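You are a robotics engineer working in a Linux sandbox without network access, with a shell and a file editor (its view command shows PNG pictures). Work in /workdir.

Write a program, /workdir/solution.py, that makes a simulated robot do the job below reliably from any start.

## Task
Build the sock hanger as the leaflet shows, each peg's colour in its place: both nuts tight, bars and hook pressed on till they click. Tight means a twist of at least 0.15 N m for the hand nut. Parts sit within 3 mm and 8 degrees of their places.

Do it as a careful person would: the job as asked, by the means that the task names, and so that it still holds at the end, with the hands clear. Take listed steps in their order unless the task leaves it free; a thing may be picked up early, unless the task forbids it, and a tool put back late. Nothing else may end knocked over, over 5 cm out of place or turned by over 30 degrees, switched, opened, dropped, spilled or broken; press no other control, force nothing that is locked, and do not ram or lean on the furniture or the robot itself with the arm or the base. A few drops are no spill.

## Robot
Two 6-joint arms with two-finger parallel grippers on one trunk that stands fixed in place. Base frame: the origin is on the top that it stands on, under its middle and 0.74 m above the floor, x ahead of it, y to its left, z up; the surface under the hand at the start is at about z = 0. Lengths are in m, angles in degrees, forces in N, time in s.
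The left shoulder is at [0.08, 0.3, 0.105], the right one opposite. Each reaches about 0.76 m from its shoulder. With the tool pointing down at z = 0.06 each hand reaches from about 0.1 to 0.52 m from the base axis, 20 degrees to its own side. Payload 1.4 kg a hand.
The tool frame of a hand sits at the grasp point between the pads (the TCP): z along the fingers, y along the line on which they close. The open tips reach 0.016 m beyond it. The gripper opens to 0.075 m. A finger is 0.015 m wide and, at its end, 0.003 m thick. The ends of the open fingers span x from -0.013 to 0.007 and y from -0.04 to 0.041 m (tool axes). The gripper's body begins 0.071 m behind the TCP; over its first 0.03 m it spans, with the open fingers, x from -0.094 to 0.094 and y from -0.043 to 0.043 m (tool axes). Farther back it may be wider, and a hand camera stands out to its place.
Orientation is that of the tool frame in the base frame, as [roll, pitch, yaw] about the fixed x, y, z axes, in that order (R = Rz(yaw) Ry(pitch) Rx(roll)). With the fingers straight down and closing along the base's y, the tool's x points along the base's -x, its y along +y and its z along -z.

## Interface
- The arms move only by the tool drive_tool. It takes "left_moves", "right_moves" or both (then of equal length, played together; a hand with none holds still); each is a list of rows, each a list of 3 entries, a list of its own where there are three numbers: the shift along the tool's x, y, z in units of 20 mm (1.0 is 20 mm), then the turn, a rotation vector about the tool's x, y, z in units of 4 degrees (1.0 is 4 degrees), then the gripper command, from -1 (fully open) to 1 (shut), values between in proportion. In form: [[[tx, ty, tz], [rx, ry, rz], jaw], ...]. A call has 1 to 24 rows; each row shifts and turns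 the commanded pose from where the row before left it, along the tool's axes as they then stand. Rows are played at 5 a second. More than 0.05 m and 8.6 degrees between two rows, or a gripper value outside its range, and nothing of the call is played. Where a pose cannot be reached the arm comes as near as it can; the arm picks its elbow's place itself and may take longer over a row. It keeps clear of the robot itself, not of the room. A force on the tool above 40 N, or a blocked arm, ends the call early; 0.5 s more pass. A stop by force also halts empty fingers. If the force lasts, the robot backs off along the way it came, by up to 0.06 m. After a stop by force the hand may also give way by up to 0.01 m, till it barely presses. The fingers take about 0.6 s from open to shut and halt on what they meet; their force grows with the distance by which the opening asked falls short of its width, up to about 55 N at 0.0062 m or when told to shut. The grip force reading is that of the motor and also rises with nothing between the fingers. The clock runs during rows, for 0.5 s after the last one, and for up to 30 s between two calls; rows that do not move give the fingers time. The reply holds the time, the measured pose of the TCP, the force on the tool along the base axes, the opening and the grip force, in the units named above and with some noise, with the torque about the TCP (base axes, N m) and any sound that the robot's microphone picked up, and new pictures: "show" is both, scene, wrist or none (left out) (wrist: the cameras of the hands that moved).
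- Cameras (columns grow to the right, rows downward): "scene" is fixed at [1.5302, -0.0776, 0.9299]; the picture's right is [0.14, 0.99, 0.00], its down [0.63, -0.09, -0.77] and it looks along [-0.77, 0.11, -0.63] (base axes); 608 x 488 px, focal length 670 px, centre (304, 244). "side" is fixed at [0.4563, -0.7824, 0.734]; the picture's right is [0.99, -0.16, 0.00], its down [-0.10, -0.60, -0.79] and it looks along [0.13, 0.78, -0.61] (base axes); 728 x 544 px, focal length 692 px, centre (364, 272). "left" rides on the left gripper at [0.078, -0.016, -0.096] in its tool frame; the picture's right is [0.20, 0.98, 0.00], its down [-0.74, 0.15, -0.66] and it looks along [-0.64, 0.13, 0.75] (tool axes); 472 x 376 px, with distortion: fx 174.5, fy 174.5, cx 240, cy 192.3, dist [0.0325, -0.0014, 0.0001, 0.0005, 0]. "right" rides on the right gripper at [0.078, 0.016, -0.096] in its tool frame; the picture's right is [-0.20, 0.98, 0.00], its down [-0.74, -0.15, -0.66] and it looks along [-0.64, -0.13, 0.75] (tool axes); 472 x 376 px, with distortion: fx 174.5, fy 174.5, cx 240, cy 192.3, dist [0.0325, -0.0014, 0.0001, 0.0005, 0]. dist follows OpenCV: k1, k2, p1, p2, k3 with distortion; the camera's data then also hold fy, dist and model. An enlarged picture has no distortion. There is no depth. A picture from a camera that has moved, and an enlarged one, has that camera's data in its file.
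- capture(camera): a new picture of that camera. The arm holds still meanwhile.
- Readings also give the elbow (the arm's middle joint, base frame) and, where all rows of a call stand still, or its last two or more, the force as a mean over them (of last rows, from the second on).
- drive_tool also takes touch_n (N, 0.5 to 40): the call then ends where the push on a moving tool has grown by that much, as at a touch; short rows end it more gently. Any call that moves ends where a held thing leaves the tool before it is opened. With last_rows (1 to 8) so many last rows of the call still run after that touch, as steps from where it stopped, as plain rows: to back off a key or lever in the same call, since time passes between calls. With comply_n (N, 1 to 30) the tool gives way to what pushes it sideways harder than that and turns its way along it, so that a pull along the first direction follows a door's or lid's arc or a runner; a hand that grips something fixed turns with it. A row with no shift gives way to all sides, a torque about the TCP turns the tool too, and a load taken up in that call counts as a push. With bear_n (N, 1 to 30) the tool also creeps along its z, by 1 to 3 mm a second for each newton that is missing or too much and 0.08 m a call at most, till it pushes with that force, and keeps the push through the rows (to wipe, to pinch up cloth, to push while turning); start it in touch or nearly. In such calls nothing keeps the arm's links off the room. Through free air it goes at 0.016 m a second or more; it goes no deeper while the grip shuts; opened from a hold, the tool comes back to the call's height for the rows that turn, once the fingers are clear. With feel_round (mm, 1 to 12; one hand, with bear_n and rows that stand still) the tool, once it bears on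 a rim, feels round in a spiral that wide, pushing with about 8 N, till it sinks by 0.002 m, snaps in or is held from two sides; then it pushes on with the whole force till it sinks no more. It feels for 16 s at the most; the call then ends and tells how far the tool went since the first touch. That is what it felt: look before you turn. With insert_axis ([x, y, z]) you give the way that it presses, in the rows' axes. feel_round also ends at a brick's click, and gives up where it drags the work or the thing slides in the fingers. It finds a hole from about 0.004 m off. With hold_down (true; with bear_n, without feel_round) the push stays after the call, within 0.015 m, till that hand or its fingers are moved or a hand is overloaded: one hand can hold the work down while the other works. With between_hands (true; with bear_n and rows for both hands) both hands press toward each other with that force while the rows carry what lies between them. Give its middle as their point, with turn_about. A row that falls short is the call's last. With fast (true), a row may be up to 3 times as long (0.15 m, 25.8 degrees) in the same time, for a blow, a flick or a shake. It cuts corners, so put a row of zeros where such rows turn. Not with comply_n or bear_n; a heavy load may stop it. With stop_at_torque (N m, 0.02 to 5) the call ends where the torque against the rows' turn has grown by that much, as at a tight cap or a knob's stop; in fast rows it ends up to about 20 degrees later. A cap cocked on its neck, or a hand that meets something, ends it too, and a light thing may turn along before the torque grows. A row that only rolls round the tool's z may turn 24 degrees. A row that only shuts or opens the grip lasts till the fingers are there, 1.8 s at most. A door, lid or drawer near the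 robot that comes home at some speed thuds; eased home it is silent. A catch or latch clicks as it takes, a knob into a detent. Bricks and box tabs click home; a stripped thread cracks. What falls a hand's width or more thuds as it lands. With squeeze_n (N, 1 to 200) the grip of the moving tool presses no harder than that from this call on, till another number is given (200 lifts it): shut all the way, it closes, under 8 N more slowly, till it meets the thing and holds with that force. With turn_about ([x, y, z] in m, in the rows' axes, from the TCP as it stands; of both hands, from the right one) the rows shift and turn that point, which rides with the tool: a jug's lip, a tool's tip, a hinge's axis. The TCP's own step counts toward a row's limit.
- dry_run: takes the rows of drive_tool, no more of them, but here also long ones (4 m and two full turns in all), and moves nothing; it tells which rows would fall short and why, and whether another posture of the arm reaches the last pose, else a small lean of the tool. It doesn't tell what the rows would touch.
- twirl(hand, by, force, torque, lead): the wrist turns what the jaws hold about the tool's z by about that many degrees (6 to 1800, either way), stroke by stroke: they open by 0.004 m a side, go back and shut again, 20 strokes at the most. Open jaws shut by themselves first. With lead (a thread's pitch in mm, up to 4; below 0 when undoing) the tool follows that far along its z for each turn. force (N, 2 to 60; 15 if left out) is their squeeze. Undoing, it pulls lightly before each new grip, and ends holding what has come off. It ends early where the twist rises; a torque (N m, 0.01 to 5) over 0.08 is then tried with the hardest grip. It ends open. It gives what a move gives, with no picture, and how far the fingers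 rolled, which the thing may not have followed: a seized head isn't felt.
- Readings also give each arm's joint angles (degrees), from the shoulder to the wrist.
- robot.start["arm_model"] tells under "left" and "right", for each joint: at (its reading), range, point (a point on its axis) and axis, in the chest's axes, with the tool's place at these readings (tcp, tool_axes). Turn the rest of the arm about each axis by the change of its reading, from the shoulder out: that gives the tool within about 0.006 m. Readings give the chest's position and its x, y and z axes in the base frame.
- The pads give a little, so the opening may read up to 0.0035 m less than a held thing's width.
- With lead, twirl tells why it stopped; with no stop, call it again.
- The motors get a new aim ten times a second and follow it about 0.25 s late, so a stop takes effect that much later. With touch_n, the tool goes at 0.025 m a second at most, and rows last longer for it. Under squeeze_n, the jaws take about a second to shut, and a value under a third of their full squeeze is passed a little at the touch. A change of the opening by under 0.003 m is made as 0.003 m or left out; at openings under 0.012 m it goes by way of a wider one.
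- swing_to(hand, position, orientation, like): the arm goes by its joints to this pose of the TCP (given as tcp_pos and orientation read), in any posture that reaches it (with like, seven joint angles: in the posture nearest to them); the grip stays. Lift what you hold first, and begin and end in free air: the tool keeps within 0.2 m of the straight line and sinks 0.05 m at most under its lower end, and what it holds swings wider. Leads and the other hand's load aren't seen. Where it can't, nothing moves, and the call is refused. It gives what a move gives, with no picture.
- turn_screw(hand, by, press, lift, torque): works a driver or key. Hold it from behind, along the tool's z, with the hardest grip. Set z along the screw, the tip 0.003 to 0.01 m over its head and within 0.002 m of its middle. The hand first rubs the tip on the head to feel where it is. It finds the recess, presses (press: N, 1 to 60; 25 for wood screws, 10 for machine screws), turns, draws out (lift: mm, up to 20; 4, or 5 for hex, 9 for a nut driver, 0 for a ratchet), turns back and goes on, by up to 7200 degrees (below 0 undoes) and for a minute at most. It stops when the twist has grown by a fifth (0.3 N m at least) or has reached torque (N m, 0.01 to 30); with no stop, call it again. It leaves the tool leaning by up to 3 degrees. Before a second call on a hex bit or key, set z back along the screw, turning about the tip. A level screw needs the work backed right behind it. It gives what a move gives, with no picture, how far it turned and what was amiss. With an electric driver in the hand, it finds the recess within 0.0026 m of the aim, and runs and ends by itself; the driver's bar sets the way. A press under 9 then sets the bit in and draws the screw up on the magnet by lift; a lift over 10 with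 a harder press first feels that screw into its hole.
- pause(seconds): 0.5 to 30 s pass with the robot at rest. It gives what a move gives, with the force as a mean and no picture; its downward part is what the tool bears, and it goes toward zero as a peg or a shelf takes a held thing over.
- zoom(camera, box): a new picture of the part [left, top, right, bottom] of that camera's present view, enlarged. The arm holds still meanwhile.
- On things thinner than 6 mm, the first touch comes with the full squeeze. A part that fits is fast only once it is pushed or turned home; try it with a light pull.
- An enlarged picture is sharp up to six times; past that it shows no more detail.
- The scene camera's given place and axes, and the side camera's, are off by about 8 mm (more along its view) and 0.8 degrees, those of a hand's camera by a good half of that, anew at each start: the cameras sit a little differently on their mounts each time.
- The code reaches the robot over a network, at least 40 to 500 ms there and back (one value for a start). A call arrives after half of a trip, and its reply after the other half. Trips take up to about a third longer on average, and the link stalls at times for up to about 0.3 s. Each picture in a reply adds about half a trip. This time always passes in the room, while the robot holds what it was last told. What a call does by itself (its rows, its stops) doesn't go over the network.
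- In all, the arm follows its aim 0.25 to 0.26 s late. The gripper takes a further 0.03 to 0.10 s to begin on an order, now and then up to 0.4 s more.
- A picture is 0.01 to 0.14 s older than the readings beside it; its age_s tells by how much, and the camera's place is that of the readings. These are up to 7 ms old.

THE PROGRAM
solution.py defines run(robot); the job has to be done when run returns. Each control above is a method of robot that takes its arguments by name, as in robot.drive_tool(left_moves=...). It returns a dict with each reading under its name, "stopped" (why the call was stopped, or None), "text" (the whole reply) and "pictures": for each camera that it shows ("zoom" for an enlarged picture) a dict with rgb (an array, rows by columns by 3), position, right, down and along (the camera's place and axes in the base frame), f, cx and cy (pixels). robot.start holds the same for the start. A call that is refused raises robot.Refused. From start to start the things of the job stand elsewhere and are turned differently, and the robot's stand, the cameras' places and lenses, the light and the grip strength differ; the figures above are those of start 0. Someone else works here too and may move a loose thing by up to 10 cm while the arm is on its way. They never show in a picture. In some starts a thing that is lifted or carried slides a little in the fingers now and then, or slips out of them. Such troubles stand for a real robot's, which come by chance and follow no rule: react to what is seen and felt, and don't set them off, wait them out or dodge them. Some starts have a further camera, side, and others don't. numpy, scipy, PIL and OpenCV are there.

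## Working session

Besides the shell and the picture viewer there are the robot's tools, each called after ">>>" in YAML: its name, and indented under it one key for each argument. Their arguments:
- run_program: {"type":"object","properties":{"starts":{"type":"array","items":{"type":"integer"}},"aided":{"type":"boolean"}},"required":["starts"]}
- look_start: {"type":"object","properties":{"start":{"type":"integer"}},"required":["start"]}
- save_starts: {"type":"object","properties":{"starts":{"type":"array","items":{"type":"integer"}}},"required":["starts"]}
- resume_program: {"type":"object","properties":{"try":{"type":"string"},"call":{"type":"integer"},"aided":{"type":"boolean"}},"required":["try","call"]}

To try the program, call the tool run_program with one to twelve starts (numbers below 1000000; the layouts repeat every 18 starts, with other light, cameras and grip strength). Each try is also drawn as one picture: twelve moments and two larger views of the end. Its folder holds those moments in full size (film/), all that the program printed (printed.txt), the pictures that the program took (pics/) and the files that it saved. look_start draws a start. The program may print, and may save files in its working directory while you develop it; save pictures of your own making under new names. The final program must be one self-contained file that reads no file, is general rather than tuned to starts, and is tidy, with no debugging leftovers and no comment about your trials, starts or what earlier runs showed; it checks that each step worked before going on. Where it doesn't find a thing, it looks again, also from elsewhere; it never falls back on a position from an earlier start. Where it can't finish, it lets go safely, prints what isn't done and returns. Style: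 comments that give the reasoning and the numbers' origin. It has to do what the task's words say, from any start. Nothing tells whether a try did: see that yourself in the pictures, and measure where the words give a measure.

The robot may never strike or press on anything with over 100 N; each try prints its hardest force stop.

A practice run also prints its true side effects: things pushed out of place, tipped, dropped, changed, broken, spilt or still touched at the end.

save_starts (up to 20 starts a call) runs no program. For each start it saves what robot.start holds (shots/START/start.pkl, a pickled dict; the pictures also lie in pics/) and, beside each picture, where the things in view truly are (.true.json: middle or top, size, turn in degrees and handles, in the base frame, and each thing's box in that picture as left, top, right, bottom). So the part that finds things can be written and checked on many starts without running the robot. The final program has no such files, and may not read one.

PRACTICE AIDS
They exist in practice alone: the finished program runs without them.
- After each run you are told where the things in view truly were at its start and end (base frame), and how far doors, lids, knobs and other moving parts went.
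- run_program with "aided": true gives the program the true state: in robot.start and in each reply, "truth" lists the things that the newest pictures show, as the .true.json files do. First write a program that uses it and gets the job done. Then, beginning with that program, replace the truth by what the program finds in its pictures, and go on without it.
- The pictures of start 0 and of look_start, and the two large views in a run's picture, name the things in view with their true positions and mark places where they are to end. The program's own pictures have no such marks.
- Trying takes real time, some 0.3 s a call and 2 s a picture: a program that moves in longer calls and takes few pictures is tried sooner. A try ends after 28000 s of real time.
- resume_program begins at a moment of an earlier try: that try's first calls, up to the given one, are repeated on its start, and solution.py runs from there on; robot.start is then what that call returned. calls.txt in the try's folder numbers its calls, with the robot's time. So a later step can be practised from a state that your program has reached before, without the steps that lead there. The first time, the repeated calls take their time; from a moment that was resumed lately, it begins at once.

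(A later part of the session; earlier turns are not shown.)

```bash
cd /workdir && for s in 1 9 14; do echo "== $s"; grep -E "locate|pin|tray|leaflet" runs/037_start$s/trace.txt | cut -c1-200; done
```

```text
== 1
[1 0s] fit 0 0.82/342 cam:4.5,0.3 tray:3.0,0.4(0.82/342) cpu0.0
[1 0s] fit 1 0.53/347 cam:17.3,1.8 tray:19.1,1.6(0.53/347) cpu0.0
[1 0s] fit 2 0.54/346 cam:18.3,1.9 tray:20.1,1.2(0.54/346) cpu0.0
[1 0s] fit 3 0.82/342 cam:3.7,0.3 tray:3.1,0.1(0.82/342) cpu0.0
[1 0s] tray scene 0.8157894736842105
[2 0s] fit 4 0.79/255 cam:14.7,0.1 tray:2.8,1.6(0.79/255) cpu0.1
[2 0s] fit 5 0.51/246 cam:8.8,1.2 tray:9.5,0.0(0.51/246) cpu0.0
[2 0s] fit 6 0.51/244 cam:9.0,1.3 tray:9.7,0.1(0.51/244) cpu0.0
[2 0s] fit 7 0.79/255 cam:14.9,0.1 tray:3.0,1.6(0.79/255) cpu0.0
[2 0s] tray side 0.788235294117647
[4 0s] fit 8 0.96/207 leaflet:48.6,4.1(0.96/207) cpu0.1
[4 0s] fit 9 0.28/155 leaflet:22.5,7.8(0.28/155) cpu0.0
[4 0s] fit 10 0.39/179 leaflet:40.3,4.1(0.39/179) cpu0.0
[4 0s] fit 11 0.96/207 leaflet:43.1,0.9(0.96/207) cpu0.0
[4 0s] fit 12 0.96/207 leaflet:24.1,2.4(0.96/207) cpu0.0
[4 0s] fit 13 0.26/198 leaflet:22.5,8.0(0.26/198) cpu0.0
[4 0s] fit 14 0.96/207 leaflet:32.8,8.6(0.96/207) cpu0.0
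[4 0s] fit 15 0.96/207 leaflet:58.6,1.3(0.96/207) cpu0.0
[4 0s] fit 16 0.96/207 leaflet:51.9,11.7(0.96/207) cpu0.0
[4 0s] fit 17 0.96/207 leaflet:27.3,2.9(0.96/207) cpu0.0
[4 0s] fit 18 0.96/207 leaflet:13.7,6.4(0.96/207) cpu0.0
[4 0s] fit 19 0.31/157 leaflet:31.0,3.3(0.31/157) cpu0.0
[4 0s] leaflet 0.9565217391304348
[6 0s] pin 0.5921052631578947 152
[24 23s] fit 27 0.98/526 spine:0.1,0.5(0.98/526) cpu0.0
[24 23s] locate spine 1.41 [-0.  0. 88.  0.  0.  0.]
[24 23s] locate blue 1.21 [-228.   46.   76.    0.    0.    0.]
[24 23s] locate blue 1.21 [-228.   92.   76.    0.    0.    0.]
[24 23s] locate blue 1.24 [-228.  -92.   76.    0.    0.    0.]
[24 23s] locate blue 1.16 [-272.    0.   76.    0.    0.    0.]
[24 23s] locate yellow 1.13 [-228.  -46.   76.    0.    0.    0.]
[24 23s] locate yellow 1.11 [-228.   -0.   76.    0.    0.    0.]
[24 23s] locate yellow 1.07 [-272.   46.   76.    0.    0.    0.]
[24 23s] locate yellow 1.04 [-272.  -92.   76.    0.    0.    0.]
[24 23s] locate red 1.19 [-272.   92.   76.    0.    0.    0.]
[24 23s] locate red 1.16 [-272.  -46.   76.    0.    0.    0.]
[30 35s] locate bar 1.29 [223.33   0.04  20.01  -0.     0.     0.06]
[30 35s] locate bar 1.23 [264.39   0.03  20.01  -0.     0.     0.07]
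[30 35s] locate bar 1.21 [305.46   0.05  20.01  -0.     0.     0.12]
[30 35s] locate bar 1.25 [ 346.36    0.1    20.01   -0.     -0.   -179.89]
[30 35s] locate nut 1.2 [-30.52  99.61   8.    -0.     0.    11.  ]
[30 35s] locate nut 1.11 [29.87 99.87  8.   -0.    0.   -2.3 ]
[30 35s] locate post 0.63 [-335.16   81.24   19.09  -69.5    68.94  -68.94]
[30 35s] locate hook 1.06 [-334.81  -84.95    7.99   -0.      0.      0.53]
[33 62s] locate post 0.66 [-334.98   81.56    7.99   -0.      0.    -89.63]
[39 80s] locate post 0.77 [247.23 -39.91  34.02   0.     0.    90.62]
[40 80s] tray [ 1.53 -1.84 -0.    0.   -0.   -0.31] ('blue', 'yellow', 'red')
== 9
[1 0s] fit 0 0.79/279 cam:16.2,0.5 tray:12.3,0.3(0.79/279) cpu0.0
[1 0s] fit 1 0.52/292 cam:20.0,0.7 tray:19.2,0.5(0.52/292) cpu0.0
[1 0s] fit 2 0.53/292 cam:17.9,0.7 tray:17.8,0.0(0.53/292) cpu0.0
[1 0s] fit 3 0.79/279 cam:14.2,0.5 tray:11.0,0.2(0.79/279) cpu0.0
[1 0s] tray scene 0.7921146953405018
[2 0s] fit 4 0.46/194 cam:27.9,0.4 tray:10.8,1.3(0.46/194) cpu0.0
[2 0s] fit 5 0.78/185 cam:28.4,0.5 tray:12.6,1.3(0.78/185) cpu0.0
[2 0s] fit 6 0.78/185 cam:28.7,0.5 tray:12.8,1.3(0.78/185) cpu0.0
[2 0s] fit 7 0.47/194 cam:28.1,0.4 tray:11.2,1.3(0.47/194) cpu0.0
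[2 0s] tray side 0.7837837837837838
[4 0s] fit 8 0.92/163 leaflet:14.5,2.5(0.92/163) cpu0.0
[4 0s] fit 9 0.93/164 leaflet:47.6,7.5(0.93/164) cpu0.0
[4 0s] fit 10 0.93/163 leaflet:38.9,2.7(0.93/163) cpu0.0
[4 0s] fit 11 0.93/163 leaflet:6.5,4.0(0.93/163) cpu0.0
[4 0s] fit 12 0.93/163 leaflet:27.4,6.5(0.93/163) cpu0.0
[4 0s] fit 13 0.92/163 leaflet:38.2,2.6(0.92/163) cpu0.0
[4 0s] fit 14 0.92/163 leaflet:24.1,11.5(0.92/163) cpu0.0
[4 0s] fit 15 0.38/125 leaflet:24.2,3.6(0.38/125) cpu0.0
[4 0s] fit 16 0.91/164 leaflet:45.3,9.6(0.91/164) cpu0.0
[4 0s] fit 17 0.92/163 leaflet:57.1,0.1(0.92/163) cpu0.0
[4 0s] fit 18 0.93/164 leaflet:25.1,2.3(0.93/164) cpu0.0
[4 0s] fit 19 0.93/163 leaflet:7.3,12.5(0.93/163) cpu0.0
[4 0s] leaflet 0.9325153374233128
[6 0s] pin 0.42613636363636365 176
[24 28s] fit 27 1.00/414 spine:0.3,0.3(1.00/414) cpu0.1
[24 28s] locate spine 1.42 [-0.  0. 88.  0.  0.  0.]
[24 28s] locate blue 1.23 [-228.   46.   76.    0.    0.    0.]
[24 28s] locate blue 1.27 [-228.  -92.   76.    0.    0.    0.]
[24 28s] locate blue 1.19 [-228.   92.   76.    0.    0.    0.]
[24 28s] locate blue 1.01 [-272.    0.   76.    0.    0.    0.]
[24 28s] locate yellow 1.26 [-228.  -46.   76.    0.    0.    0.]
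[24 28s] locate yellow 1.09 [-228.    0.   76.    0.    0.    0.]
[24 28s] locate yellow 1.21 [-272.  -92.   76.    0.    0.    0.]
[24 28s] locate yellow 1.12 [-272.   46.   76.    0.    0.    0.]
[24 28s] locate red 1.11 [-272.   92.   76.    0.    0.    0.]
[24 28s] locate red 1.09 [-272.  -46.   76.    0.    0.    0.]
[30 43s] locate bar 1.24 [224.77   0.09  20.    -0.    -0.   179.91]
[30 43s] locate bar 1.03 [348.14   0.25  20.    -0.     0.   179.94]
[30 43s] locate bar 1.01 [266.01   0.28  20.     0.    -0.    -0.12]
[30 43s] locate bar 1.01 [307.21   0.25  20.    -0.     0.   179.9 ]
[30 43s] locate nut 1.17 [-30.04 100.14   8.     0.    -0.   -34.14]
[30 43s] locate nut 1.1 [ 30.05 100.29   8.    -0.    -0.    74.69]
[30 43s] locate post 1.01 [-335.07   55.54    8.     -0.     -0.     89.63]
[30 43s] locate hook 1.17 [-335.16  -85.1     8.      0.     -0.     -0.12]
[31 43s] tray [-22.79 -11.45  -0.    -0.     0.     0.06] ('blue', 'yellow', 'red')
== 14
[1 0s] fit 0 0.76/338 cam:8.1,0.7 tray:6.5,0.5(0.76/338) cpu0.1
[1 0s] fit 1 0.54/343 cam:13.2,0.9 tray:1.7,0.6(0.54/343) cpu0.0
[1 0s] fit 2 0.53/343 cam:11.3,0.8 tray:1.5,0.0(0.53/343) cpu0.0
[1 0s] fit 3 0.77/338 cam:7.3,0.7 tray:6.2,0.0(0.77/338) cpu0.0
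[1 0s] tray scene 0.7662721893491125
[2 0s] fit 4 0.45/306 cam:26.6,0.1 tray:12.6,0.6(0.45/306) cpu0.1
[2 0s] fit 5 0.73/336 cam:43.5,1.0 tray:32.6,0.8(0.73/336) cpu0.1
[2 0s] fit 6 0.75/350 cam:10.0,1.0 tray:8.2,0.2(0.75/350) cpu0.1
[2 0s] fit 7 0.51/333 cam:13.2,1.0 tray:6.7,0.8(0.51/333) cpu0.1
[2 0s] tray side 0.7542857142857143
[4 0s] fit 8 0.68/201 leaflet:48.0,4.3(0.68/201) cpu0.1
[4 0s] fit 9 0.68/201 leaflet:27.2,0.1(0.68/201) cpu0.0
[4 0s] fit 10 0.34/157 leaflet:48.1,8.3(0.34/157) cpu0.0
[4 0s] fit 11 0.41/182 leaflet:25.8,0.4(0.41/182) cpu0.0
[4 0s] fit 12 0.68/201 leaflet:34.0,8.8(0.68/201) cpu0.0
[4 0s] fit 13 0.32/157 leaflet:61.2,5.9(0.32/157) cpu0.1
[4 0s] fit 14 0.68/201 leaflet:16.1,4.2(0.68/201) cpu0.0
[4 0s] fit 15 0.32/193 leaflet:15.2,0.2(0.32/193) cpu0.1
[4 0s] fit 16 0.40/161 leaflet:13.0,1.9(0.40/161) cpu0.0
[4 0s] fit 17 0.32/161 leaflet:23.6,5.4(0.32/161) cpu0.0
[4 0s] fit 18 0.68/201 leaflet:2.5,0.5(0.68/201) cpu0.0
[4 0s] fit 19 0.33/162 leaflet:15.6,1.3(0.33/162) cpu0.0
[4 0s] leaflet 0.6766169154228856
[6 0s] pin 0.5789473684210527 95
[24 20s] fit 27 0.97/502 spine:0.6,0.2(0.97/502) cpu0.1
[24 20s] locate spine 1.39 [ 0.  0. 88.  0.  0.  0.]
[24 20s] locate blue 1.18 [-228.   46.   76.    0.    0.    0.]
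[24 20s] locate blue 1.14 [-228.  -92.   76.    0.    0.    0.]
[24 20s] locate blue 1.1 [-228.   92.   76.    0.    0.    0.]
[24 20s] locate blue 1.17 [-272.   -0.   76.    0.    0.    0.]
[24 20s] locate yellow 1.04 [-228.  -46.   76.    0.    0.    0.]
[24 20s] locate yellow 1.07 [-228.   -0.   76.    0.    0.    0.]
[24 20s] locate yellow 1.03 [-272.   46.   76.    0.    0.    0.]
[24 20s] locate yellow 1.04 [-272.  -92.   76.    0.    0.    0.]
[24 20s] locate red 1.22 [-272.  -46.   76.    0.    0.    0.]
[24 20s] locate red 1.04 [-272.   92.   76.    0.    0.    0.]
[30 30s] locate bar 1.17 [ 346.76   -0.11   19.99    0.     -0.   -179.69]
[30 30s] locate bar 1.16 [ 223.35   -0.24   19.99    0.      0.   -179.9 ]
[30 30s] locate bar 1.15 [ 264.51   -0.09   19.99    0.      0.   -179.96]
[30 30s] locate bar 1.15 [305.46  -0.06  19.99   0.    -0.     0.15]
[30 30s] locate nut 1.15 [-29.25  99.77   8.    -0.    -0.   150.61]
[30 30s] locate nut 1.14 [29.86 99.92  8.   -0.   -0.   63.23]
[30 30s] locate post 0.63 [-482.22  -74.61   59.52  -31.    177.31    0.  ]
[30 30s] locate hook 1.11 [-335.14  -85.19    8.01    0.     -0.     -1.31]
[33 63s] locate post 0.64 [-482.54  -74.7    59.52  -30.48  177.4     0.  ]
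[39 84s] locate post 0.63 [-482.24  -74.62   59.52  -30.94  177.32    0.  ]
[45 108s] locate post 0.61 [-502.77  -81.76   54.24 -129.21   -5.31 -121.2 ]
[46 108s] tray [ 0.13 -5.62 -0.   -0.    0.   -0.67] ('blue', 'yellow', 'red')
```

```bash
cd /workdir && cat src/10_math.py src/20_shape.py src/30_vision.py
```

```text
import contextlib
import itertools
import math

import cv2
import numpy as np
from scipy.linalg import block_diag
from scipy.spatial.transform import Rotation

MM = 0.001
DEG = math.pi / 180
UP = np.array([0.0, 0.0, 1.0])


# ---------------------------------------------------------------- poses

def pose(rot=None, pos=None):
    out = np.eye(4)
    if rot is not None:
        out[:3, :3] = rot
    if pos is not None:
        out[:3, 3] = pos
    return out


def shift(x=0.0, y=0.0, z=0.0):
    return pose(pos=(x, y, z))


def inv(T):
    return pose(T[:3, :3].T, -T[:3, :3].T @ T[:3, 3])


def apply(T, points):
    return np.asarray(points, float) @ T[:3, :3].T + T[:3, 3]


def rot_exp(vector):
    return cv2.Rodrigues(np.asarray(vector, float))[0]


def rot_log(rot):
    return Rotation.from_matrix(rot).as_rotvec()


def rot_x(angle):
    return rot_exp((angle, 0, 0))


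def rot_y(angle):
    return rot_exp((0, angle, 0))


def rot_z(angle):
    return rot_exp((0, 0, angle))


def step_pose(T, step):
    """T shifted by step[:3] and turned by step[3:], both along its own axes."""
    return T @ pose(rot_exp(step[3:]), step[:3])


def pose_step(A, B):
    """The step that step_pose needs to get from A to B."""
    D = inv(A) @ B
    return np.r_[D[:3, 3], rot_log(D[:3, :3])]


def blend(A, B, part):
    return step_pose(A, part * pose_step(A, B))


def yaw_of(T):
    return math.atan2(T[1, 0], T[0, 0])


def lean_of(T):
    return math.acos(min(1.0, T[2, 2]))


def wrap(angle, period=2 * math.pi):
    return (angle + period / 2) % period - period / 2


def unit(vectors):
    return vectors / np.maximum(np.linalg.norm(vectors, axis=-1, keepdims=True), 1e-12)


def spread(shift_mm, turn_deg):
    """Covariance of a pose from standard deviations (one number, or one per axis)."""
    return np.diag(np.r_[np.broadcast_to(shift_mm, 3) * MM, np.broadcast_to(turn_deg, 3) * DEG] ** 2)


# ---------------------------------------------------------------- shapes

# Surface colours as the cameras show them in even light (RGB).
PAINT = {'mat': (68, 68, 76), 'table': (195, 192, 184), 'white': (215, 215, 218),
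         'teal': (45, 145, 145), 'wood': (165, 122, 72), 'orange': (215, 130, 45),
         'brass': (170, 135, 40), 'grey': (112, 116, 126), 'blue': (40, 95, 190),
         'yellow': (195, 168, 40), 'red': (180, 42, 46), 'black': (26, 26, 27),
         'steel': (105, 105, 108), 'hole': (35, 25, 20), 'paper': (205, 203, 200),
         'clear': (0, 0, 0)}  # clear things are in the arms' way, but hide nothing
PAINTS = list(PAINT)


class Solid:
    """A convex piece between two like polygons, with its edges rounded by `r`.
    `lines` says which edges are looked for in pictures: all, the outline or none."""

    def __init__(self, low, high, paint, r=0.0, lines='all'):
        low, high = np.asarray(low, float), np.asarray(high, float)
        n, nxt = len(low), np.roll(np.arange(len(low)), -1)
        self.corners = np.r_[low, high]
        middle = self.corners.mean(0)
        normals = unit(np.r_[np.cross(high[nxt] - low, high - low[nxt]),
                             [np.cross(ring - middle, ring[nxt] - middle).sum(0) for ring in (low, high)]])
        centres = np.r_[(low + low[nxt] + high + high[nxt]) / 4, [low.mean(0), high.mean(0)]]
        normals *= np.sign(np.sum(normals * (centres - middle), 1))[:, None]
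        self.planes = np.c_[normals, (self.corners @ normals.T).max(0) + r]
        sides = normals[:n]
        self.a, self.b = np.r_[low, high, low[nxt]], np.r_[low[nxt], high[nxt], high[nxt]]
        self.n1 = np.r_[sides, sides, sides]
        self.n2 = np.r_[np.tile(normals[n], (n, 1)), np.tile(normals[n + 1], (n, 1)), sides[nxt]]
        self.ball = np.r_[middle, np.linalg.norm(self.corners - middle, axis=1).max() + r]
        self.paint, self.r, self.lines = PAINTS.index(paint), r, lines


def oblong(x, y, z):
    return [(x[0], y[0], z), (x[1], y[0], z), (x[1], y[1], z), (x[0], y[1], z)]


def about(middle, width):
    return middle - width / 2, middle + width / 2


def box(x, y, z, paint, r=0.0, lines='all'):
    """A box over the given ranges (mm)."""
    x, y, z = (np.array([min(span) + r, max(span) - r]) * MM for span in (x, y, z))
    return Solid(oblong(x, y, z[0]), oblong(x, y, z[1]), paint, r * MM, lines)


def taper(x0, y0, z0, x1, y1, z1, paint, lines='all'):
    """A piece that runs from one oblong to another (mm)."""
    return Solid(np.array(oblong(x0, y0, z0)) * MM, np.array(oblong(x1, y1, z1)) * MM, paint, 0.0, lines)


def rod(a, b, radius, paint, end_radius=None, sides=20, lines='all'):
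    """A round piece from point a to point b (mm)."""
    a, b = np.array(a, float), np.array(b, float)
    axis = unit(b - a)
    e1 = unit(np.cross(axis, (0.0, 1.0, 0.0) if abs(axis[1]) < 0.9 else (1.0, 0.0, 0.0)))
    angles = np.arange(sides) * 2 * math.pi / sides
    ring = np.outer(np.cos(angles), e1) + np.outer(np.sin(angles), np.cross(axis, e1))
    ring *= 2 / (1 + math.cos(math.pi / sides))
    return Solid((a + radius * ring) * MM, (b + (end_radius or radius) * ring) * MM, paint, 0.0, lines)


class Shape:
    """Solids gathered into arrays, for casting rays, measuring gaps and drawing edges."""

    def __init__(self, solids):
        self.solids = solids
        most = max(len(s.planes) for s in solids)
        self.planes = np.array([s.planes[np.arange(most) % len(s.planes)] for s in solids])
        self.balls = np.array([s.ball for s in solids])
        self.paints = np.array([s.paint for s in solids])
        self.a, self.b, self.n1, self.n2 = (np.concatenate([getattr(s, key) for s in solids])
                                            for key in ('a', 'b', 'n1', 'n2'))
        self.owner = np.concatenate([np.full(len(s.a), i) for i, s in enumerate(solids)])
        self.r = np.array([s.r for s in solids])[self.owner]
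        lines = np.array([s.lines for s in solids])[self.owner]
        self.drawn = lines != 'none'
        self.sharp = (lines == 'all') & (np.sum(self.n1 * self.n2, 1) < math.cos(35 * DEG))
        self.corners = np.concatenate([s.corners for s in solids])
        self.low, self.high = self.corners.min(0) - self.r.max(), self.corners.max(0) + self.r.max()
        self.middle, self.radius = (self.low + self.high) / 2, np.linalg.norm(self.high - self.low) / 2

    def cast(self, origin, rays, skip=None):
        """Distance to, and paint of, the first solid on each unit ray (inf and -1 for none)."""
        to_ball = self.balls[:, :3] - origin
        along = rays @ to_ball.T
        near = (np.sum(to_ball ** 2, 1) - along ** 2 < self.balls[:, 3] ** 2) & (along > -self.balls[:, 3])
        near &= self.paints != PAINTS.index('clear')
        if skip is not None:
            near[np.arange(len(rays)), skip] = False
        ray, solid = np.nonzero(near)
        room = (self.planes[:, :, 3] - self.planes[:, :, :3] @ origin)[solid]
        rate = np.einsum('kpi,ki->kp', self.planes[solid, :, :3], rays[ray])
        at = room / np.where(np.abs(rate) < 1e-9, 1e-9, rate)
        enter = np.where(rate <= -1e-9, at, -np.inf).max(1)
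        hit = (enter < np.where(rate > -1e-9, at, np.inf).min(1)) & (enter > 0)
        order = np.argsort(-enter[hit])
        distance, paint = np.full(len(rays), np.inf), np.full(len(rays), -1)
        distance[ray[hit][order]] = enter[hit][order]
        paint[ray[hit][order]] = self.paints[solid[hit][order]]
        return distance, paint

    def gap(self, points, reach=0.05):
        """Distance of each point from the shape, somewhat short near corners; `reach` at most."""
        flat = points.reshape(-1, 3)
        out = np.full(len(flat), reach)
        close = np.nonzero(np.all((flat > self.low - reach) & (flat < self.high + reach), 1))[0]
        flat = flat[close].T
        for solid in self.solids if len(close) else ():
            out[close] = np.minimum(out[close], (solid.planes[:, :3] @ flat - solid.planes[:, 3:]).max(0))
        return out.reshape(points.shape[:-1])

    def skin(self, spacing):
        """Points on the surface, about `spacing` apart, the corners among them."""
        points = []
        for solid in self.solids:
            low, high = np.split(solid.corners, 2)
            count = int(np.linalg.norm(high - low, axis=1).max() / spacing) + 2
            rings = [low + t * (high - low) for t in np.linspace(0, 1, count)]
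            for cap in (low, high):
                count = int(np.linalg.norm(cap - cap.mean(0), axis=1).max() / spacing) + 2
                rings += [cap.mean(0) + t * (cap - cap.mean(0)) for t in np.linspace(0, 1, count)[:-1]]
            for ring in rings:
                for a, b in zip(ring, np.roll(ring, 1, 0)):
                    points.append(np.linspace(a, b, int(np.linalg.norm(b - a) / spacing) + 1, endpoint=False))
        points = np.concatenate(points)
        points = points[np.argsort(-np.linalg.norm(points - self.middle, axis=1))]
        points = points[self.gap(points) > -self.r.max() - 0.5 * MM]
        return points[np.unique(np.floor(points / (0.8 * spacing)), axis=0, return_index=True)[1]]


# ---------------------------------------------------------------- fitting shapes to pictures

class Frame:
    """A pose that is known only so well (cov), perhaps riding on another frame."""

    def __init__(self, T, cov=None, parent=None, shape=None, name=''):
        self.T, self.cov, self.parent, self.shape, self.name = T, cov, parent, shape, name

    def world(self):
        return self.T if self.parent is None else self.parent.world() @ self.T

    def chain(self):
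        return [self] + (self.parent.chain() if self.parent else [])


ROOM = Frame(np.eye(4))


def colour_features(rgb):
    """Log brightness and two chroma values; shading changes only the first."""
    rgb = np.asarray(rgb, np.float32) + 14  # the offset keeps the grain of dark areas small
    total = rgb.sum(-1)
    return np.stack([0.5 * np.log(total), 2.2 * (rgb[..., 0] - rgb[..., 2]) / total,
                     1.3 * (2 * rgb[..., 1] - rgb[..., 0] - rgb[..., 2]) / total], -1)


PAINT_FEATURES = colour_features(list(PAINT.values()))


def camera_pose(picture):
    axes = np.array([picture['right'], picture['down'], picture['along']], float).T
    return pose(Rotation.from_matrix(axes).as_matrix(), picture['position'])


class View:
    """A picture without distortion, and the frame of the camera that took it."""

    def __init__(self, picture, eye):
        self.rgb, self.eye = np.asarray(picture['rgb']), eye
        self.f, self.centre = picture['f'], np.array([picture['cx'], picture['cy']]) - 0.5
        self.size = np.array(self.rgb.shape[1::-1])
        self.blurred, self.shades = {}, []

    def features(self, blur):
        if blur not in self.blurred:
            self.blurred[blur] = colour_features(cv2.GaussianBlur(self.rgb.astype(np.float32), (0, 0), blur))
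        return self.blurred[blur]

    def pixels(self, points):
        local = apply(inv(self.eye.world()), points)
        return self.centre + self.f * local[..., :2] / np.maximum(local[..., 2:], 1e-3)

    def rays(self, pixels):
        flat = (np.asarray(pixels, float) - self.centre) / self.f
        return unit(np.concatenate([flat, np.ones_like(flat[..., :1])], -1)) @ self.eye.world()[:3, :3].T

    def shows(self, body):
        """Whether the ball round a body reaches into the picture."""
        x, y, z = apply(inv(self.eye.world()) @ body.world(), body.shape.middle)
        low, high = -self.centre / self.f, (self.size - self.centre) / self.f
        inside = np.r_[(x, y) - low * z, high * z - (x, y)] / np.hypot(1, np.r_[low, high])
        return min(inside.min(), z) > -body.shape.radius

    def on_level(self, pixels, height):
        rays, origin = self.rays(pixels), self.eye.world()[:3, 3]
        return origin + rays * (height - origin[2]) / rays[..., 2:]


def first_hits(bodies, origin, rays, own=None, skip=None):
    distance, paint = np.full(len(rays), np.inf), np.full(len(rays), -1)
    for body in bodies:
        T = body.world()
        start = (origin - T[:3, 3]) @ T[:3, :3]
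        to_middle = T[:3, :3] @ (body.shape.middle - start)
        beside = to_middle @ to_middle - np.maximum(rays @ to_middle, 0) ** 2
        near = np.nonzero(beside < body.shape.radius ** 2)[0]
        if len(near):
            d, p = body.shape.cast(start, rays[near] @ T[:3, :3], skip[near] if body is own else None)
            paint[near], distance[near] = np.where(d < distance[near], p, paint[near]), np.minimum(d, distance[near])
    return distance, paint


class Outline:
    """Points along those edges of a body that a view should show, with the colour step
    that is to be expected across each."""

    def __init__(self, view, body, scene, spacing):
        self.view, self.body = view, body
        shape, to_body = body.shape, inv(body.world()) @ view.eye.world()
        eye, to_cam = to_body[:3, 3], inv(to_body)
        sight = (shape.a + shape.b) / 2 - eye
        front1, front2 = np.sum(shape.n1 * sight, 1) < 0, np.sum(shape.n2 * sight, 1) < 0
        edges = np.nonzero(shape.drawn & ((front1 != front2) | (front1 & shape.sharp)))[0]
        a, b = apply(to_cam, shape.a[edges]), apply(to_cam, shape.b[edges])

        # Cut the edges to the field of view, then space the points evenly in the picture.
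        low, high = (4 - view.centre) / view.f, (view.size - 5 - view.centre) / view.f
        walls = np.array([[1, 0, -low[0]], [-1, 0, high[0]], [0, 1, -low[1]], [0, -1, high[1]], [0, 0, 1]]).T
        room_a, room_b = (p @ walls - [0, 0, 0, 0, 0.015] for p in (a, b))
        cut = room_a / np.where(room_a == room_b, 1e-12, room_a - room_b)
        t0, t1 = np.where(room_a < 0, cut, 0).max(1), np.where(room_b < 0, cut, 1).min(1)
        keep = (t0 < t1) & ~((room_a < 0) & (room_b < 0)).any(1)
        edges, a, b, t0, t1 = edges[keep], a[keep], b[keep], t0[keep], t1[keep]
        a, b = a + t0[:, None] * (b - a), a + t1[:, None] * (b - a)
        length = view.f * np.linalg.norm(a[:, :2] / a[:, 2:] - b[:, :2] / b[:, 2:], axis=1)
        count = np.floor(length / spacing + (edges * 0.618) % 1).astype(int)
        which = np.repeat(np.arange(len(edges)), count)
        s = (np.arange(len(which)) - np.repeat(np.cumsum(count) - count, count) + 0.5) / count[which]
        s = s * a[which, 2] / (s * a[which, 2] + (1 - s) * b[which, 2])
        edge, t = edges[which], t0[which] + s * (t1 - t0)[which]

        # A rounded edge shows where the line of sight grazes it; a crease shows at its crest.
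        run = shape.b[edge] - shape.a[edge]
        core = shape.a[edge] + t[:, None] * run
        crest = unit(shape.n1[edge] + shape.n2[edge])
        out = unit(np.cross(run, core - eye))
        out *= np.where(np.sum(out * crest, 1) < 0, -1, 1)[:, None]
        rim = (front1 != front2)[edge]
        bulge = np.where(rim[:, None], out, crest)
        local = core + shape.r[edge, None] * bulge
        sight = (local - eye) @ body.world()[:3, :3].T
        distance = np.linalg.norm(sight, axis=1)
        behind, paint = first_hits(scene, view.eye.world()[:3, 3], unit(sight), body, shape.owner[edge])
        own = shape.paints[shape.owner[edge]]
        slack = 0.8 * MM + 1.5 * shape.r[edge]
        seen = (behind > distance - slack) & ~((behind < distance + slack) & (paint == own))

        # Shading can reverse a small step in brightness, but hardly a large one, nor one in hue.
        step = np.where((rim & (paint >= 0))[:, None], PAINT_FEATURES[paint] - PAINT_FEATURES[own], 0)
        step[:, 1:] = np.where((rim & (paint < 0))[:, None], -PAINT_FEATURES[own, 1:], step[:, 1:])
        hued = np.linalg.norm(step[:, 1:], axis=1) > 0.3
        step[:, 0] *= np.where(hued, 0.2, np.abs(step[:, 0]) > 0.3)
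        step[~hued, 1:] = 0
        self.step = unit(step)[seen]
        self.plain = (rim & (paint != own))[seen]
        self.local, self.edge, self.t, self.bulge = local[seen], edge[seen], t[seen], bulge[seen]
        normal = (out @ to_cam[:3, :3].T)[seen]
        self.normal = unit(normal[:, :2])
        self.start = view.pixels(apply(body.world(), self.local))

    def offsets(self):
        """How far each point lies outside the place where it was drawn (pixels)."""
        return np.sum((self.view.pixels(apply(self.body.world(), self.local)) - self.start) * self.normal, 1)

    def gradient(self):
        """The change of the offsets as the points move along the base axes."""
        eye = self.view.eye.world()
        cam = apply(inv(eye) @ self.body.world(), self.local)
        rate = np.c_[self.normal, -np.sum(self.normal * cam[:, :2], 1) / cam[:, 2]] * self.view.f / cam[:, 2:]
        return rate @ eye[:3, :3].T

    def jacobian(self, free):
        points, rate = apply(self.body.world(), self.local), self.gradient()
        out = np.zeros((len(points), 6 * len(free)))
        for i, frame in enumerate(free):
            sign = (frame in self.body.chain()) - (frame in self.view.eye.chain())
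            if sign:
                T = frame.world()
                out[:, 6 * i:6 * i + 6] = sign * np.c_[rate @ T[:3, :3], np.cross(points - T[:3, 3], rate) @ T[:3, :3]]
        return out

    def profile(self, steps, pitch, blur):
        """How much the picture looks like each point's edge, at `steps` places to either side."""
        along = np.arange(-steps - 1, steps + 2) * pitch
        total = 0
        for aside in (-1.5, 0.0, 1.5):
            at = (self.start + aside * pitch * self.normal[:, ::-1] * (1, -1))[:, None] + along[:, None] * self.normal[:, None]
            total = total + cv2.remap(self.view.features(blur), at.astype(np.float32), None, cv2.INTER_LINEAR,
                                      borderMode=cv2.BORDER_REPLICATE)
        slope = (total[:, 2:] - total[:, :-2]) * (blur + 0.7) / (6 * pitch)
        size = np.linalg.norm(slope, axis=2)
        agree = np.einsum('nsk,nk->ns', slope, self.step)
        known = self.step.any(1)[:, None]
        return np.where(known, np.clip(agree, 0, None) * 0.6 + 0.4 * size * (agree > 0), 0.6 * size)


def edge_score(strength):
    return strength / (strength + 0.04)  # a slope of 0.04 is a faint edge, some four times the grain


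def edge_peaks(strength, pitch, most=4):
    """Places (pixels) and strengths of the best few edges in each profile."""
    mid, before, after = strength[:, 1:-1], strength[:, :-2], strength[:, 2:]
    peak = np.where((mid > before) & (mid >= after) & (mid > 0.012), mid, 0)
    best = np.argsort(-peak, 1)[:, :most]
    mid, before, after, peak = (np.take_along_axis(v, best, 1) for v in (mid, before, after, peak))
    fine = 0.5 * (before - after) / np.minimum(before - 2 * mid + after, -1e-9)
    return (best + 1 - strength.shape[1] // 2 + np.clip(fine, -0.5, 0.5)) * pitch, peak


class Fit:
    """Moves the free frames, within their uncertainty, till the bodies' edges lie on edges
    in the views. `scene` is all that can hide them or lie behind them."""

    NOISE = 1.2  # pixels; more than an edge's scatter, since neighbouring points err alike

    def __init__(self, views, bodies, scene, free):
        self.views, self.bodies, self.scene, self.free = views, bodies, scene, free
        self.priors = [frame.T.copy() for frame in free]
        self.prior_cov = np.zeros((6 * len(free),) * 2)
        for i, frame in enumerate(free):
            self.prior_cov[6 * i:6 * i + 6, 6 * i:6 * i + 6] = frame.cov
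        self.prior_info = np.linalg.inv(self.prior_cov)
        self.cov, self.outlines, self.matched = self.prior_cov, [], {}
        self.random = np.random.default_rng(0)

    def draw(self, spacing):
        drawn = []
        for view in self.views:
            scene = [body for body in self.scene + view.shades if view.shows(body)]
            drawn += [Outline(view, body, scene, spacing) for body in self.bodies if body in scene]
        self.outlines = [o for o in drawn if len(o.local)]
        return bool(self.outlines)

    def strayed(self):
        return np.concatenate([pose_step(prior, frame.T) for prior, frame in zip(self.priors, self.free)])

    def move(self, step):
        for i, frame in enumerate(self.free):
            frame.T = step_pose(frame.T, step[6 * i:6 * i + 6])

    def jacobian(self):
        return np.concatenate([o.jacobian(self.free) for o in self.outlines])

    def search(self, scale):
        """Tries many poses at random and closes in on the best; this gets past wrong edges
        that would trap the refinement. Returns how widely it looked (pixels)."""
        if not self.draw(9):
            return 0.0
        J, cov = self.jacobian(), self.prior_cov * scale ** 2
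        width = float(np.clip(3 * np.percentile(np.sqrt(np.sum(J @ cov * J, 1)), 80), 4, 90))
        pitch = max(1.0, width / 24)
        steps = int(width / pitch) + 2
        strength = np.concatenate([o.profile(steps, pitch, round(max(1.0, 0.7 * pitch), 1)) for o in self.outlines])
        some = self.random.permutation(len(J))[:500]
        J, score = (J[some] / pitch).astype(np.float32), edge_score(strength[some]).astype(np.float32)
        score -= score.mean(1, keepdims=True)
        score[:, [0, -1]] = 0
        mean, strayed, rows = np.zeros(len(cov)), self.strayed(), np.arange(len(J)) * score.shape[1]
        for soften in (3.0, 2.2, 1.6, 1.2, 0.9, 0.6, 0.4):
            soft = cv2.GaussianBlur(score, (2 * int(3 * soften) + 3, 1), soften).ravel()
            trials = mean + self.random.standard_normal((1200, len(cov))) @ np.linalg.cholesky(cov).T
            at = np.clip(trials.astype(np.float32) @ J.T + steps + 0.5, 0, 2 * steps).astype(np.int32)
            far = np.sum((trials + strayed) @ self.prior_info * (trials + strayed), 1)
            best = trials[np.argsort(0.1 * far - soft[at + rows].sum(1))[:40]]
            mean, cov = best[:15].mean(0), 1.2 * np.cov(best.T) + 0.08 * cov
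        self.move(mean)
        return width

    def refine(self, widths):
        """Least squares on the nearest likely edges, with an ever narrower idea of near."""
        if not self.draw(6):
            return
        steps = int(2.5 * widths[0]) + 2
        place, strength = edge_peaks(np.concatenate([o.profile(steps, 1.0, 0.9) for o in self.outlines]), 1.0)
        merit = edge_score(strength) * np.sqrt(strength / np.maximum(strength[:, :1], 1e-9))
        rows = np.arange(len(place))
        for width in widths:
            J = self.jacobian()
            miss = place - np.concatenate([o.offsets() for o in self.outlines])[:, None]
            likely = merit * np.exp(-0.5 * (miss / width) ** 2)
            pick = likely.argmax(1)
            miss, weight = miss[rows, pick], likely[rows, pick] / self.NOISE ** 2
            self.cov = np.linalg.inv(J.T * weight @ J + self.prior_info)
            self.move(self.cov @ (J.T @ (weight * miss) - self.prior_info @ self.strayed()))
        self.miss, self.weight = miss, weight
        found = np.split((np.abs(miss) < 1.5) & (strength[rows, pick] > 0.02),
                         np.cumsum([len(o.local) for o in self.outlines])[:-1])
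        self.matched = {(o.view, o.body): hit[o.plain] for o, hit in zip(self.outlines, found)}

    def solve(self, search=True):
        scale = 1.0
        while search and self.search(scale) > 14 and scale > 0.05:
            scale *= 0.35
        self.refine((4, 3, 2.5, 2))
        self.refine((2, 1.5, 1.2, 1, 1))
        return self

    def support(self, body=None, view=None):
        """Which share of the expected outline was found, and how many points that is of."""
        hits = [hit for (v, b), hit in self.matched.items() if body in (None, b) and view in (None, v)]
        hits = np.concatenate(hits) if hits else np.zeros(0)
        return (float(hits.mean()) if len(hits) else 0.0), len(hits)

    def shows(self, body, least=0.4):
        """Whether enough of a body's outline was found; the fewer its points, the less they tell against it."""
        support, count = self.support(body)
        return support > least - 1 / math.sqrt(count + 1)

    def cov_of(self, frame):
        i = 6 * self.free.index(frame)
        return self.cov[i:i + 6, i:i + 6]

    def undo(self):
        for frame, prior in zip(self.free, self.priors):
            frame.T = prior.copy()
```

```bash
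cd /workdir && cat src/50_things.py src/70_cell.py
```

```text
# ---------------------------------------------------------------- the things and the hand

# All sizes are in mm, measured on enlarged pictures. In the frames of the tray (the mat with
# its wooden holders) and of the spine, x runs along the spine, from the racks to the rails.
SPINE_TOP, MAT_TOP, RACK_TOP, RAIL_TOP = 88, 8, 76, 20
TENONS, STUD, SPINE_EYE, BAR_EYE, BEAM = (80, 135), 38, 170.1, 81.8, 14
TENON_HEIGHT, STUD_HEIGHT, PLATE, COLUMN_TOP, POST_TOP = 10, 24, 7, 46, 59
PEG_LENGTH, PEG_HEAD, NUT_HEIGHT = 58, 15, 22
RACK_ROWS, RACK_PITCH = (-228, -272), 46
COLOURS = ('blue', 'yellow', 'red')  # the pegs go by these names


def eye(x, y, z, wall, paint):
    return [box(x, (y[0], y[0] + wall), z, paint, 0.7), box(x, (y[1] - wall, y[1]), z, paint, 0.7),
            box((x[0], x[0] + wall), y, z, paint, 0.7), box((x[1] - wall, x[1]), y, z, paint, 0.7)]


def hole(x, z, radius):
    return rod((x, 0, z - 0.1), (x, 0, z + 0.02), radius, 'hole', lines='outline')


def tray_shape():
    solids = [box(about(0, 740), about(0, 255), (-3, MAT_TOP), 'mat', 3.5),
              box((-600, 470), (-450, 190), (-5, 0), 'table', lines='none')]
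    for side in (-1, 1):
        block = about(side * 107.5, 16.2)
        solids += [box(block, about(0, 40.2), (MAT_TOP, SPINE_TOP - BEAM), 'wood', 0.5),
                   box(block, (10.35, 20.1), (71, 84), 'wood', 0.5), box(block, (-20.1, -10.35), (71, 84), 'wood', 0.5),
                   box((211.7, 358), about(side * 45, 10.6), (MAT_TOP, RAIL_TOP), 'wood', 0.5)]
        solids += [box(about(x, 20), (side * 118, side * 109.8), (MAT_TOP, 74), 'wood', 0.5) for x in RACK_ROWS]
    return Shape(solids + [box(about(x, 20.2), about(0, 236), (68, RACK_TOP), 'wood', 0.5) for x in RACK_ROWS])


def spine_shape():
    solids = [box(about(0, 323), about(0, 20.6), (-BEAM, 0), 'white', 1.9)]
    for side in (-1, 1):
        solids += eye(about(side * SPINE_EYE, 19.4), about(0, 25.4), (-BEAM, 0), 3.7, 'white')
        x = side * STUD
        solids += [rod((x, 0, 0), (x, 0, 22.2), 2.9, 'brass'), rod((x, 0, 22.2), (x, 0, STUD_HEIGHT), 2.9, 'brass', 2)]
        for x in side * np.array(TENONS):
            solids += [box(about(x, 8), about(0, 8), (-1, 8), 'white', lines='outline'),
                       taper(about(x, 8), about(0, 8), 8, about(x, 6.3), about(0, 6.3), TENON_HEIGHT, 'white')]
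    return Shape(solids)


def bar_shape():
    solids = [box(about(0, 12.9), about(0, 140), (0, BEAM), 'teal', 1.6),
              box(about(0, 17), about(0, 16.3), (0, BEAM), 'teal', 0.7)]
    for side in (-1, 1):
        solids += eye(about(0, 19.7), about(side * BAR_EYE, 25.7), (0, BEAM), 4, 'teal')
    return Shape(solids)


def peg_shape(paint):
    widths = [(17.3, 0), (17.3, 16.7), (11.4, 34.8), (13.15, 42.2), (7.65, PEG_LENGTH)]
    return Shape([box(about(0, 13.7), about(0, 23.6), (0, PEG_HEAD), paint, 1.8)] +
                 [taper(about(0, 10.3), about(0, w0), -z0, about(0, 10.3), about(0, w1), -z1, paint)
                  for (w0, z0), (w1, z1) in zip(widths, widths[1:])])


def nut_shape():
    return Shape([rod((0, 0, 0), (0, 0, 7), 7.1, 'steel'), rod((0, 0, 7), (0, 0, 21), 11, 'orange', sides=24),
                  rod((0, 0, 21), (0, 0, NUT_HEIGHT), 11, 'orange', 10.2, sides=24), hole(0, NUT_HEIGHT, 3)])


def post_shape():
    return Shape([box(about(0, 100), about(0, 22.2), (0, PLATE), 'grey', 0.5),
                  rod((0, 0, PLATE), (0, 0, COLUMN_TOP), 7.5, 'grey'), rod((0, 0, COLUMN_TOP), (0, 0, 57.5), 5, 'grey'),
                  rod((0, 0, 57.5), (0, 0, POST_TOP), 5, 'grey', 4.1), hole(-STUD, PLATE, 3.4), hole(STUD, PLATE, 3.4)])


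def hook_shape():
    bend = [(19.2 * math.cos(a), 0, 58.4 + 19.2 * math.sin(a)) for a in np.linspace(239.5, -21, 11) * DEG]
    wire = [(0, 0, 20.5), (0, 0, 33.2)] + bend
    return Shape([rod((0, 0, 0), (0, 0, 20.5), 11, 'white')] +
                 [rod(a, b, 4, 'white', sides=12, lines='outline') for a, b in zip(wire, wire[1:])])


# The leaflet's frame lies under the middle of its front edge, with y to the reader.
LEAFLET_WIDTH, LEAFLET_SLOPE, LEAFLET_DEPTH, BOARD = 423, 301, 191, 3
LEAFLET_BOARD = pose(rot_x(30 * DEG), (0, 0, 4 * MM))


def leaflet_shape():
    board = box(about(0, LEAFLET_WIDTH), (-BOARD, 0), (0, LEAFLET_SLOPE), 'paper')
    return Shape([Solid(*np.split(apply(LEAFLET_BOARD, board.corners), 2), 'paper', lines='outline'),
                  box(about(0, 420), (-LEAFLET_DEPTH, -3), (0, 4), 'paper', lines='outline'),
                  *(taper(about(x, 3), (-182, -4), 4, about(x, 3), about(-117, 3), 196, 'paper', 'none') for x in (-130, 130))])


SHAPES = {'tray': tray_shape(), 'spine': spine_shape(), 'bar': bar_shape(), 'nut': nut_shape(),
          'post': post_shape(), 'hook': hook_shape(), 'leaflet': leaflet_shape(),
          **{paint: peg_shape(paint) for paint in COLOURS}}
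SKINS = {name: shape.skin(0.03 if name == 'leaflet' else 0.008) for name, shape in SHAPES.items() if name != 'tray'}

# Sections of a finger along the tool's z: z, both ends in x, inner and outer face from the pad.
FINGER = [(13, -5.2, 6, 0.1, 2.1), (11, -7.3, 6.4, 0.2, 2.4), (-3, -19.8, 6.4, 0.4, 4.6),
          (-17, -32.5, 6.6, 1.2, 7.7), (-31, -44.5, 6.5, 2, 13.9), (-45, -61.6, 7, 3.3, 19.6),
          (-58, -95, 5, 4, 28), (-69, -95, 5, 4, 28)]
TIP, FULL_OPENING = 16, 75 * MM  # the tips touch things a little beyond where they are seen to end


def finger_shape(side):
    rings = [np.array(oblong((x0, x1), (side * y0, side * y1), z)) * MM for z, x0, x1, y0, y1 in FINGER]
    return Shape([Solid(a, b, 'black', lines='outline' if b[0, 2] > -50 * MM else 'none')
                  for a, b in zip(rings, rings[1:])])


def palm_shape(mount):
    """The gripper's body, and the camera on its stalk: a 20 mm cube just behind the lens."""
    cube = box(about(0, 21), about(0, 21), about(-15.5, 21), 'black').corners
    return Shape([box((-95, 7), about(0, 90), (-88, -67), 'black', lines='none'),
                  rod((-44, 0, -88), (-44, 0, -195), 28.2, 'black', lines='outline'),
                  rod((-20, 0, -116), apply(mount, cube.mean(0)) / MM, 6, 'black', sides=4, lines='none'),
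                  Solid(*np.split(apply(mount, cube), 2), 'black', lines='none')])


FINGER_SHAPES = {side: finger_shape(side) for side in (-1, 1)}
FINGER_SKINS = {side: np.r_[FINGER_SHAPES[side].skin(11 * MM),
                            np.array([(x, side * y, TIP) for x in (-5, 6) for y in (0, 3)]) * MM] for side in (-1, 1)}

# The arm's three links and its foot as round bars, and the post between the arms.
LINK_RADIUS = 0.046
LINK_SHAPES = [Shape([rod((0, 0, -30), (0, 0, length / MM + 30), LINK_RADIUS / MM, 'white', sides=8, lines='none')])
               for length in (UPPER_ARM, FOREARM, WRIST)]
FOOT_SHAPE = Shape([rod((0, 0, -105), (0, 0, 0), 42, 'black', sides=8, lines='none'),
                    box(about(0, 70.6), about(0, 200), (-105, -103), 'black', lines='outline'),
                    box(about(0, 76), about(0, 204), (-105, -35), 'clear', lines='none')])
TRUNK_SHAPE = Shape([rod((0, 0, z0), (0, 0, z1), r0, 'black', r1, sides=12, lines='none')
                     for z0, z1, r0, r1 in ((0, 50, 51, 51), (50, 115, 46, 27), (115, 900, 22, 22))])


# ---------------------------------------------------------------- the workplace

def cube(middle, half):
    return np.asarray(middle) + np.array(list(np.ndindex(2, 2, 2))) * 2 * np.asarray(half) - half


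def spaced(path, step):
    """The same path of joints in even steps."""
    done = np.r_[0, np.cumsum(np.linalg.norm(np.diff(path, axis=0) * (1, 1, 1, 0.6, 0.6, 0.4), axis=1) + 1e-9)]
    marks = np.linspace(0, done[-1], int(done[-1] / step) + 3)
    return np.transpose([np.interp(marks, done, column) for column in path.T])


def relaxed(path, faults):
    """Bends a path, like a taut string, away from where it has faults (Gauss-Newton)."""
    for turn in range(26):
        path = spaced(path, max(5 - 0.17 * turn, 2.2 - 0.02 * turn) * DEG)
        trials = path[1:-1, None] + 0.002 * np.eye(7, 6, -1)
        miss = faults(trials.reshape(-1, 6)).reshape(len(trials), 7, -1) + 4 * MM
        if turn > 15 and miss.max() < 2.5 * MM:
            break
        weight = (miss[:, :1] > 0) / np.sqrt(1 + np.sum(miss[:, :1] > 0, 2, keepdims=True))
        rates = (miss[:, 1:] - miss[:, :1]) / 0.002 * weight
        bend = np.diff(np.eye(len(path)), 2, axis=0)
        tension = 0.002 * np.kron(bend.T @ bend + 0.01 * np.eye(len(path)), np.eye(6))[6:-6, 6:-6]
        pull = (rates @ (miss[:, :1] * weight).transpose(0, 2, 1)).ravel() + 0.002 * (bend.T @ bend @ path)[1:-1].ravel()
        step = np.linalg.solve(block_diag(*(rates @ rates.transpose(0, 2, 1))) + tension + 0.001 * np.eye(len(pull)), pull)
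        path[1:-1] -= np.clip(step, -5 * DEG, 5 * DEG).reshape(-1, 6)
    return path


class Cell:
    """All that is known of the workplace, with the means to look at it and to move in it."""

    HOME = {'left': np.array([-6, -25, 75, 76, 0, 0]) * DEG, 'right': np.array([-40, -25, 75, 76, 0, 0]) * DEG}

    def __init__(self, robot):
        self.robot, pictures = robot, robot.start['pictures']
        self.arms = [Arm(robot, side) for side in ('left', 'right')]
        self.fixed = [Camera(name, pictures[name], Frame(camera_pose(pictures[name]), spread((8, 8, 14), 0.8)))
                      for name in ('scene', 'side') if name in pictures]
        self.stand = [Frame(np.eye(4), shape=TRUNK_SHAPE, name='trunk')] + [arm.foot for arm in self.arms]
        self.things, self.fast, self.random = [], set(), np.random.default_rng(0)

    def add(self, name, T, parent=ROOM):
        self.things.append(Frame(T, None, parent, SHAPES[name], name))
        return self.things[-1]

    def other(self, arm):
        return self.arms[arm is self.arms[0]]

    def scene(self):
        return self.things + self.stand + [body for arm in self.arms for body in arm.bodies()]

    # --- looking

    def snap(self, camera, points=None):
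        """An enlarged picture of the region that holds these points (the whole view if left out)."""
        box = [0, 0, *map(int, camera.size)] if points is None else camera.box_round(points)
        picture = self.robot.zoom(camera=camera.name, box=box)['pictures']['zoom']
        for arm in self.arms:
            if arm.camera is camera:
                q = arm.kin.joints(camera_pose(picture) @ inv(arm.told_mount))
                arm.set_joints(q if np.all(np.abs(q - arm.q) < 2 * DEG) else arm.q)
        return View(picture, camera.frame)

    def fit(self, views, free, bodies, search=True):
        """Fits the `free` frames to the views, and with them the cameras and hands concerned."""
        eyes = [view.eye for view in views]
        arms = [arm for arm in self.arms if any(arm.hand in frame.chain() for frame in eyes + bodies)]
        fixed = [camera.frame for camera in self.fixed if camera.frame in eyes]
        before = [arm.hand.T for arm in arms]
        fit = Fit(views, bodies, self.scene(), [arm.hand for arm in arms] + fixed + free).solve(search)
        fit.keep = lambda: self.keep(fit, arms, before, fixed)
        return fit

    def keep(self, fit, arms, before, fixed):
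        # Small faults in the shapes don't average out, so no fit is trusted beyond these floors.
        for arm, T in zip(arms, before):
            cov = fit.cov_of(arm.hand) + spread(0.25, 0.1)
            arm.learn_place(T, np.linalg.inv(np.linalg.inv(cov) + 0.02 * np.linalg.inv(arm.hand.cov)))
        for frame in fixed:
            frame.cov = fit.cov_of(frame) + spread((0.3, 0.3, 1), 0.02)

    def find_mount(self, arm):
        """The fingers, open and nearly shut, show where the camera truly sits on the hand."""
        for opening in (FULL_OPENING, 0.02):
            arm.set_jaws(opening)
            tips = np.concatenate([apply(finger.world(), cube((-0.02, 0, -0.012), (0.032, 0.014, 0.034))) for finger in arm.fingers])
            fit = Fit([self.snap(arm.camera, tips)], arm.fingers, self.scene(), [arm.camera.frame]).solve()
            if fit.support()[0] < 0.4:
                fit.undo()
                return False
            arm.camera.frame.cov = fit.cov + spread(0.4, 0.1)
        return True

    # --- moving

    def gaps(self, arm, joints, opening, ignore=(), load=None, reach=0.03):
        """The gap from each point of an arm and its load to all else, for a batch of true joints."""
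        tools, links = arm.layout(joints)
        skin = arm.skin(opening)
        if load is not None:
            skin = np.r_[skin, apply(load.T, SKINS[load.name])]
        points = skin @ tools[:, :3, :3].transpose(0, 2, 1) + tools[:, None, :3, 3]
        shoulder, upper = links[:, :1], unit(links[:, 3:4] - links[:, :1])
        along = np.clip(np.sum((points - shoulder) * upper, 2, keepdims=True), 0, UPPER_ARM)
        own = np.linalg.norm(points - shoulder - along * upper, axis=2) - LINK_RADIUS - 8 * MM
        of_skin = np.minimum(np.minimum(points[..., 2], own), reach)
        of_links = np.full(links.shape[:2], reach + LINK_RADIUS)
        low, high = points.min(1), points.max(1)
        for body in self.scene():
            if body in ignore or body is arm.load or body in arm.bodies():
                continue
            T = body.world()
            corners = apply(T, cube(body.shape.middle, (body.shape.high - body.shape.low) / 2))
            near = np.nonzero(np.all((high > corners.min(0) - reach) & (low < corners.max(0) + reach), 1))[0]
            if len(near):
                of_skin[near] = np.minimum(of_skin[near], body.shape.gap(apply(inv(T), points[near]), reach))
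            if body is not arm.foot and corners[:, 2].max() > 0.135:
                of_links = np.minimum(of_links, body.shape.gap(apply(inv(T), links), reach + LINK_RADIUS))
        if load is not None and load.shape.radius > 0.15:
            T = tools @ load.T
            of_links = np.minimum(of_links, load.shape.gap((links - T[:, None, :3, 3]) @ T[:, :3, :3], reach + LINK_RADIUS))
        return np.c_[of_skin, of_links - LINK_RADIUS]

    def route(self, arm, goal, opening, room, lean=math.pi):
        """A path of true joints that keeps `room` from things (near its ends, what these have)
        and leans the hand by no more than `lean`."""
        start = arm.joints()
        ends = np.array([start, goal])
        had, tips = self.gaps(arm, ends, opening, load=arm.load, reach=room), arm.kin.tool(ends)
        play = min(4 * DEG, *arm.kin.margin(ends))

        def faults(joints):
            """By how much each demand is missed, in metres or, for angles, as an arc of 0.2 m."""
            tools = arm.kin.tool(joints)
            away = np.linalg.norm(tools[:, None, :3, 3] - tips[:, :3, 3], axis=2)
            need = np.minimum(room, (had.min(1) - 4 * MM + 0.12 * away).min(1))
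            leaning = np.arccos(np.clip((tools[:, :3, :3] @ tips[0, 2, :3])[:, 2], -1, 1))
            return np.c_[need[:, None] - self.gaps(arm, joints, opening, load=arm.load, reach=room + 6 * MM),
                         0.2 * (leaning - lean), 0.2 * (play - 2 * DEG - arm.kin.margin(joints))]

        # Drawing the shoulder back raises the hand from any posture.
        arches = [np.array([start, start - back, goal - back, goal]) for back in np.outer((0, 6, 12, 22), np.eye(6)[1] * DEG)]
        for k, arch in enumerate(arches + arches[::-1]):
            path = spaced(arch if k < len(arches) else relaxed(arch, faults), 1.5 * DEG)
            if all(faults(path[i::5]).max() < max(MM, (k - 3) * 0.13 * had.min()) for i in range(min(5, len(path)))):
                return path
        raise Trouble(f'no free way for the {arm.side} arm')

    def travel(self, arm, T, opening=None, pace=1.0, room=0.018, lean=math.pi):
        goal = arm.joints(T) if np.ndim(T) == 2 else T
        if arm.kin.margin(goal) < -3 * DEG:
            raise Trouble(f'out of the {arm.side} arm\'s reach')
        path = self.route(arm, goal, max(arm.width, opening or 0), room, lean)
        if opening is not None:
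            arm.jaw = 1 - 2 * opening / FULL_OPENING
        reply = arm.follow(path, pace)
        if reply['stopped']:
            raise Trouble(f'the {arm.side} arm was stopped: {reply["stopped"]}')

    def rest(self, arm):
        if np.abs(arm.joints() - self.HOME[arm.side]).max() > 3 * DEG:
            self.travel(arm, self.HOME[arm.side])
```

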